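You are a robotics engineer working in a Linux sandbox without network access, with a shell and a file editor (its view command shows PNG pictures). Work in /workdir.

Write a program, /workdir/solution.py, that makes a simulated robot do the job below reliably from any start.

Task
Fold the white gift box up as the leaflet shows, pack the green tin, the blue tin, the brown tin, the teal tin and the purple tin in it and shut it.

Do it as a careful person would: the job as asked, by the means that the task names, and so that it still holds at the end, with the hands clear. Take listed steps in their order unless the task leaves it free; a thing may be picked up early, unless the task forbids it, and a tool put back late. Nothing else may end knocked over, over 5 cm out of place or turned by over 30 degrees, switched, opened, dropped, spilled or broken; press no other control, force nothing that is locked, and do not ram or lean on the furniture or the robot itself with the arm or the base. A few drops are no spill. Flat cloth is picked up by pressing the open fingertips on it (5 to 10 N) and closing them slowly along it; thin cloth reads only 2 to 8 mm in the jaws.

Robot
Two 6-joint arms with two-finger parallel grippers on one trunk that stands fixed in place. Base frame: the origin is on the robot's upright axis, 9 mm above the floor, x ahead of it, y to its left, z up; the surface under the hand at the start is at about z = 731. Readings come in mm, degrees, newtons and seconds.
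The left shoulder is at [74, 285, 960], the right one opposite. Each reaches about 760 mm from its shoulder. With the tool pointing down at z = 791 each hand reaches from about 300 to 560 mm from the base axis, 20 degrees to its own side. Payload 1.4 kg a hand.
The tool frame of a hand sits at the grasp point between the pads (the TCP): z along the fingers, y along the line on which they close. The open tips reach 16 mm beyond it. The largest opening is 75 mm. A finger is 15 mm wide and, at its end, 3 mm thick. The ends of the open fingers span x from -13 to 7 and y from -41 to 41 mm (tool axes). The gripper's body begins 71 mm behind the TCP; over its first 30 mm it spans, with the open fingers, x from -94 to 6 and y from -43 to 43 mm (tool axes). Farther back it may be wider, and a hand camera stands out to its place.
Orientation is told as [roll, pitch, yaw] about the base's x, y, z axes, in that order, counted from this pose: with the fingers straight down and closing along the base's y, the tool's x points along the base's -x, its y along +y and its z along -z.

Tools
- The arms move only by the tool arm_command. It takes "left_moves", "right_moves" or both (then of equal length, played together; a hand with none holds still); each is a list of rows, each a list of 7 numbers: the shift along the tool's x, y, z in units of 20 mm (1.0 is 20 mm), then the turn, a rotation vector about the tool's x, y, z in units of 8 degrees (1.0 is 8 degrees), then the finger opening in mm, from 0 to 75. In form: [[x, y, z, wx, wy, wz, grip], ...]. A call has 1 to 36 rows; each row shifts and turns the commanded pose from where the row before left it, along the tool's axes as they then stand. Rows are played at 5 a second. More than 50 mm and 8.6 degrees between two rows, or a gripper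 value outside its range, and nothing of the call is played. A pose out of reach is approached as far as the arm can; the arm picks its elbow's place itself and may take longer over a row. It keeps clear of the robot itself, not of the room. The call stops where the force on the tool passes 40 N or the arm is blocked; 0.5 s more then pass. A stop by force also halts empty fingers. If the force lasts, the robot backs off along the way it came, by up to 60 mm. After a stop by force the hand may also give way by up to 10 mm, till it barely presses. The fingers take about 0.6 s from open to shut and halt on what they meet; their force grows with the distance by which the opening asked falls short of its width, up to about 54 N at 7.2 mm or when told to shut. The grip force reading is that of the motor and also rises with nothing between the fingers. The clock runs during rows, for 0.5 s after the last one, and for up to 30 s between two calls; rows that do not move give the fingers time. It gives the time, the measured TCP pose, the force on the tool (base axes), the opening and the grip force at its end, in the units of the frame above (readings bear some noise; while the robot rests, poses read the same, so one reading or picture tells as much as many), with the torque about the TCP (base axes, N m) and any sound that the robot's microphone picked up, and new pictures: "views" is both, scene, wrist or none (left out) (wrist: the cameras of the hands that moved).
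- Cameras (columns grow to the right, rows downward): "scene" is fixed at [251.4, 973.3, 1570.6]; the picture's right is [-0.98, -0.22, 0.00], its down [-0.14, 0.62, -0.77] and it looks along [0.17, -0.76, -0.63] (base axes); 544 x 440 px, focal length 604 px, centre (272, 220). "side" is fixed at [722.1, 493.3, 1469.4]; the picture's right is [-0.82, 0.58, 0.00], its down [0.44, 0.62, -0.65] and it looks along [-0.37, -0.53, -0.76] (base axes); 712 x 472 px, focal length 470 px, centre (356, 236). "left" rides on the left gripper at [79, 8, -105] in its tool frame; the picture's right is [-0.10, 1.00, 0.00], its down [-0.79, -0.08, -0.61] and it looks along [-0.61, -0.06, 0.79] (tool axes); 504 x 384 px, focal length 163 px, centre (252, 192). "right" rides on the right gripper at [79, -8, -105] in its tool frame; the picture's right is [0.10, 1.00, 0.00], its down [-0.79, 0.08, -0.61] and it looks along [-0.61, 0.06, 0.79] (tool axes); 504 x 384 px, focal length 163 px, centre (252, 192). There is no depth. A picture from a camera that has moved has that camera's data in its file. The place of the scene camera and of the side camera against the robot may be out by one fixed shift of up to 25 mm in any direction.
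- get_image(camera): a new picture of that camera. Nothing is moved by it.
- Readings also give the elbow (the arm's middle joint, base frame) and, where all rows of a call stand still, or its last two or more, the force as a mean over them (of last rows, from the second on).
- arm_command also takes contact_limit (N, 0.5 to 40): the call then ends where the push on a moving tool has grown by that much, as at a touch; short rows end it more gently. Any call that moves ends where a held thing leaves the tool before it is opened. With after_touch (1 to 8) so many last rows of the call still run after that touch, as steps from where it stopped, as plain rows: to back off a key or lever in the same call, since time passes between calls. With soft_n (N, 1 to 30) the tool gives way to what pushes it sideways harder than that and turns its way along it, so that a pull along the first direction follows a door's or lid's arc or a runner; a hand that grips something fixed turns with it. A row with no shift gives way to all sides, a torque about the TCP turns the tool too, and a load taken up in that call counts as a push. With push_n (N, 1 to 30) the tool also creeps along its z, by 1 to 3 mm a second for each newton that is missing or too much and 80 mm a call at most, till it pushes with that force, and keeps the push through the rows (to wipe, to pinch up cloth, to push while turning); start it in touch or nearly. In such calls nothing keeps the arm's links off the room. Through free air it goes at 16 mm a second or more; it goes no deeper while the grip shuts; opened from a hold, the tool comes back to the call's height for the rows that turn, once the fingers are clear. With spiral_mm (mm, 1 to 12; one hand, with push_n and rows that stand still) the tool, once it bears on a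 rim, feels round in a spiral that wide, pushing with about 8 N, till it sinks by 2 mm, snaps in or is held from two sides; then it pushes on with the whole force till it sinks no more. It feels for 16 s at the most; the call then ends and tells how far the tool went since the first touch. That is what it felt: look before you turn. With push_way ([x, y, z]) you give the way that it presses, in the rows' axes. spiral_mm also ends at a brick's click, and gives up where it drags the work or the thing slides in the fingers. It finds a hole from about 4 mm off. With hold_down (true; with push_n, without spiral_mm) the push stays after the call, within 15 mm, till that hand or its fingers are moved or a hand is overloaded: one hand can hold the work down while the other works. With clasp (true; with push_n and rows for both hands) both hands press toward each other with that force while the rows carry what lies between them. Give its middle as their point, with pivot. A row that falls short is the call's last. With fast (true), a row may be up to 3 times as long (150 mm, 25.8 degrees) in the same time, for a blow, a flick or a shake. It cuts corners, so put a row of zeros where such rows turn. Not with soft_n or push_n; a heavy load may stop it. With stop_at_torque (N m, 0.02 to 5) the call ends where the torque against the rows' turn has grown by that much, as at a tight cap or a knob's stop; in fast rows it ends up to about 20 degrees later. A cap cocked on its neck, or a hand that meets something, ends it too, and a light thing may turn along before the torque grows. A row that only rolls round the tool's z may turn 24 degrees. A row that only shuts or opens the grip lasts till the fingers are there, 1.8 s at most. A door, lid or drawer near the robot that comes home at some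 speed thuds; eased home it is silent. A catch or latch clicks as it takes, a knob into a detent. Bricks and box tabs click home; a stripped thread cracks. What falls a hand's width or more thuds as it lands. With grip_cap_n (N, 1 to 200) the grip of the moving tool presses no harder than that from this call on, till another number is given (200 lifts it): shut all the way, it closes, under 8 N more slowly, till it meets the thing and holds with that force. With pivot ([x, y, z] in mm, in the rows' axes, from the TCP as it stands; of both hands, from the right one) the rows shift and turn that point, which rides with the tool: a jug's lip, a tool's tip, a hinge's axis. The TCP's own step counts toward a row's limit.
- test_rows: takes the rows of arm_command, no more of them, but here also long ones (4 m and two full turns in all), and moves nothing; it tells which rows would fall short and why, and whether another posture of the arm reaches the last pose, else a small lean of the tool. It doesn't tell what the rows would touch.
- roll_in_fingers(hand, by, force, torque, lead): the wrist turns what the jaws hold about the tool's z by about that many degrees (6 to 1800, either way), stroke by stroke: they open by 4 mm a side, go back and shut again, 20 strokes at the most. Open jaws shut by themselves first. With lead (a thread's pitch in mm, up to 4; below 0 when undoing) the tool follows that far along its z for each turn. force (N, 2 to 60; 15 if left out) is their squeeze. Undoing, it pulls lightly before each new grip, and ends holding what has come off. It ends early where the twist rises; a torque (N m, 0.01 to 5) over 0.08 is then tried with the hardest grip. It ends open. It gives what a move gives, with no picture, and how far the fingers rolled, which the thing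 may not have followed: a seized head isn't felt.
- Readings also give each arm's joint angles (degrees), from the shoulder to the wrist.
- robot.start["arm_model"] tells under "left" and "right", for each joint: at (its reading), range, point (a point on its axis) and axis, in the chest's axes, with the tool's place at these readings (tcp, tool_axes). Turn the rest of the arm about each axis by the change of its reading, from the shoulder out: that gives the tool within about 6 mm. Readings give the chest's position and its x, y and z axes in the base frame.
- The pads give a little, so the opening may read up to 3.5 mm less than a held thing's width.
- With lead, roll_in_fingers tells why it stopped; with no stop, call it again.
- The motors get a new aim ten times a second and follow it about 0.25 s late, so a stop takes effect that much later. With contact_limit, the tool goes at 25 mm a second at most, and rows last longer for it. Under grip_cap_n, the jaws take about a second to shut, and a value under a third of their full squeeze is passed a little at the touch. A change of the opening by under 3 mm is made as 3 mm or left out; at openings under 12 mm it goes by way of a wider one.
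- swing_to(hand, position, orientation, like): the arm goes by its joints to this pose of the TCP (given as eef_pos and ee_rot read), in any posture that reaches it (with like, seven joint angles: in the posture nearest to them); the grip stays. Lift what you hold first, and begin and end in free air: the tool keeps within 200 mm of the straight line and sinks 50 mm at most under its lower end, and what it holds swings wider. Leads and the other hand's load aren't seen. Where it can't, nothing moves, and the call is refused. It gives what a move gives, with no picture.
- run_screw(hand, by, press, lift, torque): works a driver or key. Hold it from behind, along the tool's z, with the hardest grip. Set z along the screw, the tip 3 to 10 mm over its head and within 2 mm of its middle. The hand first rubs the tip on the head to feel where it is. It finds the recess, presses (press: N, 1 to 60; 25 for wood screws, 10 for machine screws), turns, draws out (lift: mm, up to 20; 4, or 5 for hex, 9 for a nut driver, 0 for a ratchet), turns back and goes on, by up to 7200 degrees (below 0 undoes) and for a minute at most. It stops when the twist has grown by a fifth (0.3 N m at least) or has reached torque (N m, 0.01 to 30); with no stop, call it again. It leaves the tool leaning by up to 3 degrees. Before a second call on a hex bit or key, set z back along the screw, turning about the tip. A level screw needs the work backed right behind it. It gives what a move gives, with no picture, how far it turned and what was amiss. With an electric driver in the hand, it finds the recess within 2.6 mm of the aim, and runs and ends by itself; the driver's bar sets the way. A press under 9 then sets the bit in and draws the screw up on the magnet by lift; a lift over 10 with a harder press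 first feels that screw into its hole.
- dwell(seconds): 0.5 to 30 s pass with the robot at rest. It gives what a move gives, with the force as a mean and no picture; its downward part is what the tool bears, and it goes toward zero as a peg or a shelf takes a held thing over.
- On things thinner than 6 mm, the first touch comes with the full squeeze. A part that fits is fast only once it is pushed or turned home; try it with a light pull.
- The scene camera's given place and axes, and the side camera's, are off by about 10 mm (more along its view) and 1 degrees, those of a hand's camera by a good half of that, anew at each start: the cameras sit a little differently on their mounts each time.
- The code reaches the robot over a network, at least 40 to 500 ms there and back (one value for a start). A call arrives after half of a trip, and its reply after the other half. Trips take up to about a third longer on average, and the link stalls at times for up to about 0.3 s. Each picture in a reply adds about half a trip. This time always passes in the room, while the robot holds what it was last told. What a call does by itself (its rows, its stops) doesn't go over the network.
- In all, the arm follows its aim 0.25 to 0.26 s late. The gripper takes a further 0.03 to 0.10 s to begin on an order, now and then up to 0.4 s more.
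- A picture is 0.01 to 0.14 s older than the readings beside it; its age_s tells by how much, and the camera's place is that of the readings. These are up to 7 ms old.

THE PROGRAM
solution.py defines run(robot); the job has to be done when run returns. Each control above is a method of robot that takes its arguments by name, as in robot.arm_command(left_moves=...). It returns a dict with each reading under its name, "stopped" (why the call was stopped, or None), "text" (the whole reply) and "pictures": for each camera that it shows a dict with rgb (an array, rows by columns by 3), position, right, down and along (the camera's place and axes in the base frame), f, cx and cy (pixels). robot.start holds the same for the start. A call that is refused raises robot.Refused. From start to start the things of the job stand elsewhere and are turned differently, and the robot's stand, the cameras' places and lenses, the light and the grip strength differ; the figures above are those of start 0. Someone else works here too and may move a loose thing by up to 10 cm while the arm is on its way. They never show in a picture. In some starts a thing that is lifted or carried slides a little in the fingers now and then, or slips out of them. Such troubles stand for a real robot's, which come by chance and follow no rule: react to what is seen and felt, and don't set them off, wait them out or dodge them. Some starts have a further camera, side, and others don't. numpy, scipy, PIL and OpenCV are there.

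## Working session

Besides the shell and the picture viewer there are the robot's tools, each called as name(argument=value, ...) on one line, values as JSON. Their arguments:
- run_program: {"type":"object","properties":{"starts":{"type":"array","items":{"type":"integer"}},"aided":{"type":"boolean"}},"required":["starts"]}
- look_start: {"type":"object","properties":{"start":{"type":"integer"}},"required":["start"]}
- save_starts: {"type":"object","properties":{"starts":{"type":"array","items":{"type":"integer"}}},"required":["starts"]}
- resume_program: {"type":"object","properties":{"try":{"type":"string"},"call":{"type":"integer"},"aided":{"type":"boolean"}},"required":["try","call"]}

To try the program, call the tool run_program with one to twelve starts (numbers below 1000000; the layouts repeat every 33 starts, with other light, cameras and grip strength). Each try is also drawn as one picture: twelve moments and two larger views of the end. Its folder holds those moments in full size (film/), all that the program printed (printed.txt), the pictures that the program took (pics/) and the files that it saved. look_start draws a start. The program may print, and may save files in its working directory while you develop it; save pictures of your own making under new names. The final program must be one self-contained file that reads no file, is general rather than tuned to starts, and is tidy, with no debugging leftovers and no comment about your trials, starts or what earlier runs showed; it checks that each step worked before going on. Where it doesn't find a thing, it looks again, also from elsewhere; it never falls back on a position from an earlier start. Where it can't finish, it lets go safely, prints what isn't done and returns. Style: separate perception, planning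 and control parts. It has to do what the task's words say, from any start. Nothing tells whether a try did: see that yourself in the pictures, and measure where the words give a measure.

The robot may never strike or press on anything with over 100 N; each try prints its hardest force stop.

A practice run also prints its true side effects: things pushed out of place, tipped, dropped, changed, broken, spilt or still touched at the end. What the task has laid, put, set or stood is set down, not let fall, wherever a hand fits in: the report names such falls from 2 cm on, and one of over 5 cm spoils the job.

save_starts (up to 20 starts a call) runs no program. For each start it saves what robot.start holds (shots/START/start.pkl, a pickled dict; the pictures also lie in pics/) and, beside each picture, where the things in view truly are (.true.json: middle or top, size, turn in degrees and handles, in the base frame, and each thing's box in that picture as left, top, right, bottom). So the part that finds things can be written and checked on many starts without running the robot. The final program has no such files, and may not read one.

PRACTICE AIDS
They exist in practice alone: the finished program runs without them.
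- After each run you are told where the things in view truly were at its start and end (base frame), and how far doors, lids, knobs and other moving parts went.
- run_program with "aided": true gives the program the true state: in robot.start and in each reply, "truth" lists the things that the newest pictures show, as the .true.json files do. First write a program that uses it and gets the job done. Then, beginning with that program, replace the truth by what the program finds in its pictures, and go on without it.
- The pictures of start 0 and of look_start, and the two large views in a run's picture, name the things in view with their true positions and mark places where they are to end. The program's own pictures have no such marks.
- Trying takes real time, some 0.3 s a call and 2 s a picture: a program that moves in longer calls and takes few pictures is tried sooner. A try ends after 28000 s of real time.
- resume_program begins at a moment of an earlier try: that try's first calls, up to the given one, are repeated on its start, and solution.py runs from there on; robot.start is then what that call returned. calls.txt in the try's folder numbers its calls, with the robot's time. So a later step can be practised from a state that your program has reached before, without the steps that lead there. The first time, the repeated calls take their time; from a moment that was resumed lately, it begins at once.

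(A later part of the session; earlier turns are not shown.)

```bash
cd /workdir && wc -l src/*.py && cat runs/127_start302/printed.txt | head -120 | cut -c1-260
```

```text
   126 src/a_geom.py
   159 src/b_arm.py
    68 src/c_box.py
   474 src/d_see.py
   148 src/d_seeb.py
   144 src/d_seec.py
   289 src/e_plan.py
   503 src/e_strokes.py
   288 src/e_tsteps.py
   140 src/f_ctl.py
   355 src/g_job.py
  2694 total
11 rolling the front wall over #428
    l[-94 60](-90,30,1) #431 
       448 [ -52.3 -162.9   88.9] [ -52.4 -107.6  139. ] F[0 1 -1] side-=88 back ear-=82 front=24 front ear-=84 inner=8 side+=79 rim=66 back ear+=83 wing-=1 wing+=1 front ear+=81
       450 [ -52.9 -162.9   69.5] [ -53.1 -107.6  119.6] F[0 1 -0]
       452 [ -52.  -162.5   50.8] [ -52.2 -107.3  100.9] F[0 1 -1]
       454 [ -52.7 -161.6   31.2] [ -53.1 -106.4   81.3] F[0 0 -0]
       456 [ -53.4 -161.8   11.2] [ -53.9 -106.6   61.3] F[0 -0 0]
       458 [ -53.8 -162.8   10.6] [ -53.7 -107.3   60.5] F[0 -1 1]
       460 [ -54.6 -163.2   10.6] [ -54.3 -107.7   60.3] F[0 -1 1]
       462 [ -52.1 -163.6   11.2] [ -51.8 -108.1   61.1] F[0 -2 1]
       464 [ -49.5 -157.9   13. ] [ -49.3 -102.6   63. ] F[0 1 -1]
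       466 [ -48.9 -149.7   14.4] [-49.1 -94.4  64.6] F[0 1 -1]
       468 [ -49.8 -142.1   14.4] [-50.  -86.8  64.5] F[0 0 -0]
       470 [ -49.8 -135.    13.7] [-50.  -79.7  63.8] F[0 -0 -0]
       472 [ -50.  -130.3   12.8] [-49.9 -74.6  62.5] F[0 1 -0]
       474 [ -49.9 -128.9   14.8] [-49.8 -73.1  64.6] F[-0 1 0] front=27
       476 [ -50.1 -125.8   19.9] [-50.3 -70.   69.6] F[0 1 1] front=35
       478 [ -50.1 -123.1   23.8] [-50.  -67.3  73.6] F[0 1 1] front=42
       480 [ -50.  -119.4   27.1] [-50.3 -63.7  77.1] F[0 1 2] front=48 front ear-=86
       482 [ -49.5 -114.8   31.1] [-49.6 -59.3  81.2] F[0 3 1] front=59 front ear-=87
       484 [ -49.7 -107.8   34.5] [-50.1 -52.2  84.8] F[0 3 1] front=72 front ear-=88 front ear+=85
       486 [ -49.4 -101.7   36. ] [-49.9 -45.9  86. ] F[0 4 1] front=82 front ear-=89 rim=63 front ear+=95
       488 [-49.5 -96.8  36.4] [-49.7 -40.7  86.2] F[-0 6 0] front=91 front ear-=90 rim=60 front ear+=106
       490 [-49.2 -97.1  36.5] [-49.4 -41.   86.3] F[-0 7 0]
       492 [-49.1 -97.1  36.4] [-49.4 -41.   86.2] F[-0 7 0]
       495 [-48.2 -96.4  36.5] [-48.6 -45.1  81.8] F[0 7 1] front ear-=91
       497 [-47.2 -96.2  36.3] [-47.9 -50.1  77.5] F[-0 7 1]
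       499 [-46.7 -95.7  36.6] [-47.3 -55.4  72.8] F[-0 6 1] front ear-=92
       501 [-47.2 -95.7  32.7] [-47.8 -54.4  67.4] F[-0 6 -3] front ear-=90
       503 [-48.3 -96.3  20.3] [-49.  -54.6  54.5] F[-0 4 -5] front=88 front ear-=89 inner=11 rim=73 front ear+=104
       505 [-48.4 -96.5  11.6] [-49.4 -54.3  45.3] F[-0 1 -3] front=87 inner=13 rim=85 front ear+=103
       507 [-47.7 -98.6   5.1] [-48.6 -56.2  38.5] F[-1 0 -4] inner=16 rim=91 front ear+=100
       510 [-48.3 -98.    7.2] [-48.7 -56.6  37.4] F[-1 1 -8] side-=89 front=86 inner=18 rim=92 front ear+=99
       512 [-48.9 -95.5   8.6] [-49.6 -54.2  35.1] F[-0 1 -8] inner=21 rim=91 front ear+=98
   !! 514 ['stopped in row 1 (right hand): the held thing left the tool; the commanded pose is now the measured one']
       514 [-49.3 -95.9   9.9] [-49.9 -55.2  33.5] F[0 0 0] inner=28 rim=88 front ear+=92
       516 [-49.2 -95.7   9.5] [-49.9 -56.3  31.7] F[-0 0 -1] inner=26 rim=92 front ear+=89
       518 [-49.1 -96.4   8. ] [-49.7 -56.9  29.9] F[-0 -0 -3] front=87 inner=27 rim=93
       520 [-49.2 -98.3   4.2] [-49.8 -58.3  25.3] F[-1 -0 -4] inner=32 rim=95
       522 [-49.5 -96.3   4.1] [-50.  -58.   22.3] F[-1 -1 -4] side-=90 front=88 inner=34 rim=97 front ear+=90
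       524 [-50.  -96.8   2.4] [-50.5 -59.6  17.2] F[-1 -1 -3] inner=41
       526 [-50.4 -95.3   1.5] [-50.8 -62.2  12.3] F[-0 -1 -2] inner=49
       528 [-50.5 -95.    1.3] [-50.9 -65.    9.3] F[-0 -1 -1] front=88 inner=53
       530 [-50.6 -96.    1.2] [-50.9 -68.7   6.8] F[-0 -1 -1] inner=60
     miss [-1.3 -1.  11.2]
       532 [-51.  -95.6   2.5] [-51.1 -70.4   6. ] F[-0 -1 0] inner=62
       534 [-51.4 -95.6   4. ] [-51.5 -71.    5.8] F[-0 -1 1]
       536 [-51.7 -96.6   6.2] [-51.9 -71.8   5.4] F[0 -1 1] front=90 front ear-=91 inner=68 rim=91
       538 [-50.8 -99.6   9.4] [-51.1 -76.7   6. ] F[0 -1 0] side-=89 front=91 front ear-=92 inner=89 rim=76 front ear+=92
   !! 540 ['stopped in row 1 (right hand): the held thing left the tool; the commanded pose is now the measured one']
       540 [ -50.6 -101.2    9.3] [-50.6 -83.6   6.3] F[0 0 0] front=90 front ear-=90 inner=107 rim=70 front ear+=90
       542 [ -50.5 -101.4    9. ] [-50.5 -83.8   6. ] F[-0 -0 -0]
       544 [ -51.1 -101.7    9.4] [-51.1 -84.2   6.4] F[-0 -0 -0]
       546 [ -51.1 -101.4    9.7] [-51.1 -83.8   6.7] F[-0 -0 -0]
       548 [ -51.  -101.4    9.5] [-51.  -83.8   6.5] F[-0 -0 -0]
   !! 550 ['stopped in row 1 (right hand): the held thing left the tool; the commanded pose is now the measured one']
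       550 [ -50.9 -100.     9. ] [-51.  -86.9   6.9] F[0 0 0] front=91 inner=103 rim=78
       552 [ -50.6 -100.3    9.1] [-50.6 -87.2   6.9] F[-0 -0 0]
       554 [ -50.7 -100.3    8.9] [-50.7 -87.1   6.8] F[0 -0 1] inner=102 rim=78
       556 [ -51.2 -100.1    9. ] [-51.2 -87.    6.9] F[0 -0 1]
       558 [ -50.5 -100.5    8.7] [-50.5 -87.4   6.5] F[0 -0 1]
       560 [ -50.1 -100.4    8.8] [-50.1 -87.9   6.7] F[0 -0 0]
       562 [-49.1 -99.7   8.7] [-49.1 -87.7   6.8] F[0 -1 0]
       564 [-49.1 -99.5   8.7] [-49.2 -87.6   6.8] F[0 -1 0]
       566 [-50.2 -98.3   8.5] [-50.3 -86.4   6.7] F[0 -1 -2]
       568 [-48.8 -98.6   8.5] [-48.8 -86.7   6.8] F[0 -1 -6]
       570 [-48.6 -98.1   8.6] [-48.7 -86.2   6.9] F[0 -1 -9]
       572 [-48.8 -97.9   8.4] [-48.8 -86.    6.6] F[0 -1 -12]
       574 [-48.5 -98.    8.3] [-48.6 -86.1   6.6] F[0 -1 -14]
       577 [-49.7 -96.7   8.6] [-49.7 -85.    7. ] F[0 -1 -9]
       579 [-50.  -97.8   8.8] [-50.1 -86.2   7.1] F[0 -1 -4]
   !! 581 ['heard: click, click']
       581 [-49.4 -98.9   6.3] [-49.4 -86.8   4.7] F[0 -1 -2] inner=99 rim=82
       583 [ -49.3 -101.     6.2] [-49.3 -85.1   4.1] F[-0 -0 -2] front=89 inner=97
       585 [ -49.7 -103.8    6.5] [-49.6 -83.8   3.9] F[-0 0 -2]
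       587 [ -51.3 -107.     7.1] [-51.2 -83.1   4.1] F[-0 1 -1]
       589 [ -52.8 -110.     7.1] [-52.7 -79.    3.9] F[0 1 -0]
       591 [ -53.4 -112.2    9. ] [-53.1 -74.2   6.1] F[0 0 1]
       593 [ -52.1 -115.7   10.3] [-51.9 -70.6   8. ] F[0 0 -0]
       595 [ -52.1 -118.8   11.9] [-52.2 -65.9  10.5] F[0 0 0]
       597 [ -52.7 -122.    12.5] [-52.5 -61.9  12.1] F[0 0 0]
       599 [ -52.  -122.    29.9] [-51.9 -61.9  29.5] F[0 0 2]
       601 [ -51.6 -121.5   48.8] [-51.5 -61.4  48.5] F[0 0 1]
       603 [ -51.7 -122.4   66.2] [-51.7 -62.3  65.8] F[0 0 1]
       605 [ -51.  -122.    83.5] [-50.9 -61.9  83.2] F[-0 0 1]
       607 [ -51.2 -123.1  102.2] [-51.2 -63.  101.8] F[0 0 1]
    r[-50 -164](-0,-0,0) #446 
  check #619 box[391 51 734 -3] err[5 1 -3 0] side+=89/79 side-=87/89 front ear+=81/90 front ear-=80/90 front=89/89 rim=82/82 inner=98/97
END 249s 195M cpu 9s calls 619 views 6 every row is in reach
                                                                                                                                                                                                                                                                    
```

```bash
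cd /workdir && cat src/g_job.py
```

```text
class Job:
    """Makes the strokes one after another and checks what each has done."""

    ATTEMPTS, ZEALS = 4, (1, 1.15, 1, 0.85, 1.3, 1.1, 1)
    LOOKOUTS = (None, 0), ("right", -200), ("left", 0), ("right", 0), ("right", -340), ("left", 190)

    def __init__(self, robot):
        self.rig, self.cameras = Rig(robot), list(robot.start["pictures"])
        self.eyes = [vec(*picture["position"])
                     for name, picture in robot.start["pictures"].items() if name not in HANDS]
        self.estimator = self.rig.estimator
        self.scene, self.steps = Scene(self.estimator), folding_steps()
        self.engaged, self.tried, self.setbacks, self.doing = [], [], {}, "looking for the box"

    def run(self):
        self.survey()
        for step in self.steps[:-1]:
            self.fold(step)
        self.pack()
        self.check([OPEN_LID])
        self.fold(self.steps[-1])

    # Looking

    def planner(self):
        return Planner(self.scene)

    def views(self):
        return [self.rig.view(camera) for camera in self.cameras]

    def glance(self, hand):
        """A picture from a hand's camera. If the box doesn't fit it, all cameras look for the box."""
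        view = self.rig.view(hand)
        if self.scene.other_places([view]) or self.scene.follow_box(view) < POOR_FIT:
            if not self.scene.find_box([self.rig.view(camera) for camera in self.cameras if camera != hand] + [view]):
                raise Trouble("the box isn't where it should be")
        return view

    def look(self, without=(), missing=()):
        """Find the box, but for what hangs on some creases, and the tins with all cameras: from where
        the hands wait and, while the box or one of the missing tins isn't seen, from other places."""
        found = []
        for hand, along in self.LOOKOUTS:
            if hand:
                self.attempt(partial(self.rest, other_hand(hand)),
                             partial(self.look_over, hand, apply(self.estimator.box(), (-40, along, 0))))
            views = self.views()
            if self.scene.find_box(views, without):
                found = views
                self.scene.follow_tins(views)
                if all(colour in self.scene.tin_places() for colour in missing):
                    break
        if not found:
            raise Trouble("the box is nowhere to be seen")
        return found

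    def survey(self):
        for facing in (0, 35, -35):
            if facing:
                self.rig.play({hand: [Aim(tool_at(apply(self.rig.tool(hand), TIPS), attitude(facing, 15), TIPS), OPEN)]
                               for hand in HANDS[:1]})
            views = self.views()
            if self.scene.find_blank(views):
                break
        else:
            raise Trouble("the box is nowhere to be seen")
        self.scene.survey(views)
        for along in ((190, -200), (40, -340)):
            for hand, offset in zip(HANDS, along):
                self.look_over(hand, apply(self.estimator.box(), offset * EY))
            self.scene.survey([self.rig.view(hand) for hand in HANDS])
        self.rest(*HANDS)
        self.scene.survey(self.views())

    def look_over(self, hand, point):
        """Bring a hand's camera to where it sees across the bench past a point."""
        across, planner = self.scene.bench.frame[:3, 0], self.planner()
        spots = [point + (x, y, height) for height, x, y in product((210, 290), (-30, 30, -90), (0, -70, 70, -140))]
        self.go_to(planner.best(lookouts(planner, point + 190 * across, spots), [hand], self.others()))

    def check(self, scans):
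        """Read off the pictures which of these angles the creases have."""
        self.scene.read_angles(self.look(scans[0][0]), scans)

    # Moving

    def others(self):
        planner = self.planner()
        return {other_hand(hand): planner.spheres(hand, self.rig.commanded[hand], self.rig.tool(hand))
                for hand in HANDS}

    def go_to(self, choice):
        hand, aim = choice.hand, choice.hover.aim(choice.attitude).placed(self.estimator.box())
        now = self.rig.aim[hand]
        if steps_between(now.tool, aim.tool, 20, 6) > 1:
            way = self.planner().way(hand, now.tool, aim.tool, max(aim.gap, now.gap), self.others()[hand])
            self.rig.play({hand: [Aim(tool, aim.gap) for tool in way[2::3]] + [aim]})

    def rest(self, *hands):
        for hand in hands:
            self.go_to(resting_place(self.planner(), hand, self.eyes, self.others()))

    def make_way(self, choice):
        """Have the other hand wait clear of a stroke."""
        planner, idle = self.planner(), other_hand(choice.hand)
        taken = np.vstack([self.others()[idle],
                           *planner.spheres(choice.hand, planner.commands(choice.hand, choice.tools), choice.tools)])
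        self.go_to(resting_place(planner, idle, self.eyes, {idle: taken}))

    def approach(self, choice):
        """Go to where a stroke begins and make sure that the box is still where it was planned for."""
        before, self.tried = self.estimator.box(), [(choice.hand, choice.tools[0])]
        self.go_to(choice)
        view = self.glance(choice.hand)
        if steps_between(before, self.estimator.box(), 25, 8) > 1:
            raise Trouble("the box has moved")
        return view

    def follow(self, choice, helper=None, partner=None, holding=False):
        """Lead a hand through its marks. A helper braces against its push; a partner moves along with it."""
        rig, paths = self.rig, {}
        movers, braced = [choice] + [partner] * bool(partner), helper and rig.aim[helper.hand]
        self.engaged += movers
        for marks in zip(*[[mover.hover] + mover.marks for mover in movers]):
            for mover, mark in zip(movers, marks):
                paths.setdefault(mover.hand, []).append(mark.aim(mover.attitude).placed(self.estimator.box()))
            mark, aim = marks[0], paths[choice.hand][-1]
            if helper:
                box = self.estimator.box()
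                force = mark.support * braced.force - (1 - mark.support / 2) * aim.force * (1, 1, 0)
                paths.setdefault(helper.hand, []).append(
                    Aim(box @ mark.carry @ inverse(box) @ braced.tool, braced.gap, force, shut=braced.shut))
            if mark.then:
                rig.play(paths, holding)
                paths = {}
            if mark.then == "settle":
                rig.settle(choice.hand)
            elif mark.then == "feel":
                for mover, mark in zip(movers, marks):
                    self.feel(mover, mark)
            elif mark.then == "alone":
                self.let_go(helper)
                helper = None
            elif isinstance(mark.then, str):
                self.make_sure(choice.hand, mark.then)
            elif mark.then:
                rig.wait(mark.then)
        if paths:
            rig.play(paths)

    def make_sure(self, hand, state):
        """Break a stroke off unless the readings show a hand in this state."""
        aim, miss = self.rig.aim[hand], self.rig.miss(hand)
        _, along, up = miss @ self.estimator.box()[:3, :3]
        state == "gripped" or print("     miss", miss @ self.estimator.box()[:3, :3])  # DEV
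        if state == "gripped" and self.rig.gap(hand) < aim.opening() + 0.8:
            raise Trouble("there is nothing between the fingers")
        if state == "arrived" and miss @ unit(aim.force) > 12 or state == "sunk" and up < -5:
            raise Trouble("something is in the way")
        if state == "borne" and max(abs(along), abs(up)) > 6:
            raise Trouble("the fingertips don't rest where they should")

    def feel(self, choice, mark):
        """Correct the height by fingertips that bear on the bench, going lower if they don't yet."""
        for _ in range(2):
            if self.estimator.feel(choice.hand, self.rig.joints(choice.hand), mark.spot, mark.point[2]) > -3:
                return
            self.rig.play({choice.hand: [mark.aim(choice.attitude).placed(self.estimator.box())]})

    def unload(self, hand):
        """Take the load off a hand where it is."""
        aim = self.rig.aim[hand]
        if aim.force.any():
            idle = Aim(self.rig.tool(hand), aim.gap, shut=aim.shut)
            self.rig.play({hand: [aim.toward(idle, share) for share in (0.4, 0.8, 1)]})

    def let_go(self, choice):
        """Free a hand from what it touches. A tin in its fingers is set down first."""
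        hand, rig, box = choice.hand, self.rig, self.estimator.box()
        self.engaged = [other for other in self.engaged if other is not choice]
        self.unload(hand)
        aim, tool = rig.aim[hand], rig.tool(hand)
        gripping = rig.gap(hand) > aim.opening() + 0.8
        if gripping and hasattr(choice, "level"):
            tool[2, 3] = box[2, 3] + choice.level + 8
        gap = min(OPEN, rig.gap(hand) + 16) if gripping or 0 < aim.gap < 15 else aim.gap
        away = box[:3, :3] @ choice.away if choice.away else -70 * tool[:3, 2]
        rig.play({hand: [Aim(tool, aim.gap, shut=aim.shut, stride=8), Aim(tool, gap, stride=8),
                         Aim(pose(None, away) @ tool, gap, stride=15)]})

    def clear_hands(self, *first):
        """Free both hands and bring them to rest. A hand that is hindered tries again once the other has gone."""
        engaged = self.engaged[::-1]
        hands = dict.fromkeys([*first, *(choice.hand for choice in engaged), *HANDS])
        moves = ([partial(self.unload, choice.hand) for choice in engaged]
                 + [partial(self.let_go, choice) for choice in engaged]
                 + [partial(self.rest, hand) for hand in hands])
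        for _ in range(2):
            moves = [move for move in moves if not self.attempt(move)]

    def attempt(self, *actions):
        """Whether these actions go through, one after another."""
        try:
            for action in actions:
                action()
        except Trouble as trouble:
            print(f"{self.doing}: {trouble}")
            return False
        return True

    def perform(self, choice, **how):
        self.follow(choice, **how)
        self.engaged = [other for other in self.engaged if other is how.get("helper")]

    # Folding

    def fold(self, step):
        """Try a step till it holds, each time in another way and with another push."""
        for tries, zeal in enumerate(self.ZEALS):
            margin = step.margin if tries < 2 else 0
            for earlier in () if self.done(step, margin) else step.needs:
                self.fold(earlier)
            if self.done(step, margin):
                return
            self.doing, self.scene.setbacks = step.label, self.setbacks.setdefault(step, [])
            self.attempt(partial(self.make_room, step), partial(self.make_strokes, step, zeal))
            self.estimator.expect_shift(4, 2)
            self.clear_hands()
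            self.check(step.scans)
            if not self.done(step, margin):
                self.setbacks[step] += self.tried
                step.strokes, step.otherwise = step.otherwise, step.strokes
        if not self.done(step, 0):
            raise Trouble("the fold doesn't hold")

    def done(self, step, margin):
        return step.done(self.estimator.angles(), self.rig.clicks, margin)

    def make_strokes(self, step, zeal):
        choice, helper, _ = plan_step(self.planner(), step)
        if hasattr(choice, "y"):
            choice.marks = choice.script(helper.y - choice.y)
        choice.marks = [mark.but(force=mark.force * (zeal, zeal, 1)) for mark in choice.marks]
        self.make_way(helper or choice)
        if helper:
            self.approach(helper)
            self.follow(helper)
            self.expect(helper.bends, 6)
        self.approach(choice)
        self.perform(choice, helper=helper)
        self.expect(step.leaves, 6)
        step.silent_turns -= 1
        self.unload(other_hand(choice.hand))
        self.rest(choice.hand)

    def expect(self, angles, spread):
        for name, angle in angles.items():
            self.estimator.expect_angle(name, angle, spread)

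    def has_room(self, steps):
        """Whether the first of these steps can be made here, and with it those that work on the same part."""
        together = {raise_front: 3, bend_rim: 2, loosen_lid: 2}.get(steps[0].strokes, 1)
        angles = accumulate([step.leaves for step in steps], lambda bent, more: {**bent, **more},
                            initial=self.estimator.angles())
        return all(step_cost(Planner(self.scene, angles=bent), step) < FAIR
                   for step, bent in zip(steps[:together], angles))

    def make_room(self, step):
        """Where a step is hard to make, move the box, and first the tins that are in its way.
        The box trails the soft arms, so each further move aims farther beyond the goal."""
        alike = [step] + [later for later in self.steps[self.steps.index(step) + 1:]
                          if later.suits == step.suits and not self.done(later, 0)]
        if self.has_room(alike):
            return
        goal, colours, swept = better_place(self.scene, alike)
        for colour in colours:
            self.move_tin(colour, lambda: tin_parking(self.scene, colour, swept, self.scene.loose[colour]))
        for moves in range(4):
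            near = steps_between(self.estimator.box(), goal, 9, 3)
            if near == 1 or moves and near < 4 and self.has_room(alike):
                return
            choice, partner, _ = box_move(self.planner(), blend(self.estimator.box(), goal, 1 + 0.8 * moves / near))
            self.make_way(choice)
            for mover in filter(None, (choice, partner)):
                self.approach(mover)
            self.perform(choice, partner=partner)
            self.estimator.expect_shift(10, 4, goal)
            self.clear_hands(choice.hand)
            self.look()

    # Packing

    def inspect(self, view, colour):
        """Find a tin in a close picture; says whether it and any that crowd it are as they were thought to be."""
        scene, expected = self.scene, self.scene.tin_places()[colour]
        if not scene.sight_tin([view], colour, expected + square_grid(5, 130)):
            raise Trouble(f"the {colour} tin isn't where it should be")
        places = scene.tin_places()
        crowd = [name for name in places if np.linalg.norm(places[name] - places[colour]) < 1.8 * TIN_RADIUS]
        return (all([scene.examine_tin(view, name) for name in crowd if name == colour or name in scene.loose])
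                and np.linalg.norm(scene.tin_places()[colour] - expected) < 15)

    def move_tin(self, colour, plan):
        """Make a planned stroke on a tin once the hand's camera has seen it as the plan has it,
        and see where the stroke has left it. Where there is no plan, a close look may show why."""
        scene = self.scene
        for _ in range(self.ATTEMPTS):
            try:
                choice = plan()
            except OutOfReach:
                choice = tin_lookout(scene, colour)
            self.make_way(choice)
            as_planned = self.inspect(self.approach(choice), colour)
            if colour in scene.packed:
                return
            if as_planned and not choice.script:
                break
            if as_planned:
                choice.marks = choice.script(apply(inverse(self.estimator.box()), scene.loose[colour]))
                self.perform(choice, holding=True)
                scene.on_edge.pop(colour, None)
                scene.note_tin(colour, apply(self.estimator.box(), choice.goal))
                self.inspect(self.glance(choice.hand), colour)
                return
        raise Trouble(f"there is no getting at the {colour} tin")

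    def pack(self):
        scene, failures = self.scene, dict.fromkeys(TIN_HUES, 0)
        for _ in range(6 * len(TIN_HUES)):
            if len(scene.packed) == len(TIN_HUES):
                return self.clear_hands()
            front = apply(self.estimator.box(), (-40, -150, 0))
            colour = min((name for name in TIN_HUES if name not in scene.packed),
                         key=lambda name: 150 * failures[name] + np.linalg.norm(scene.loose.get(name, front) - front))
            self.doing, scene.setbacks = f"packing the {colour} tin", self.setbacks.setdefault(colour, [])
            move = partial(self.move_tin, colour, partial(tin_packing, scene, colour))
            if colour not in scene.loose or not self.attempt(move):
                failures[colour] += 1
                scene.setbacks += self.tried
                self.clear_hands()
                scene.note_tin(colour, None)
                self.look(missing=[colour])
        raise Trouble("it can't be got into the box")


def run(robot):
    job = Job(robot)
    try:
        job.run()
    except (Trouble, robot.Refused) as trouble:
        print(f"Not done from {job.doing} on: {trouble}")
        with suppress(robot.Refused):
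            job.clear_hands()
```

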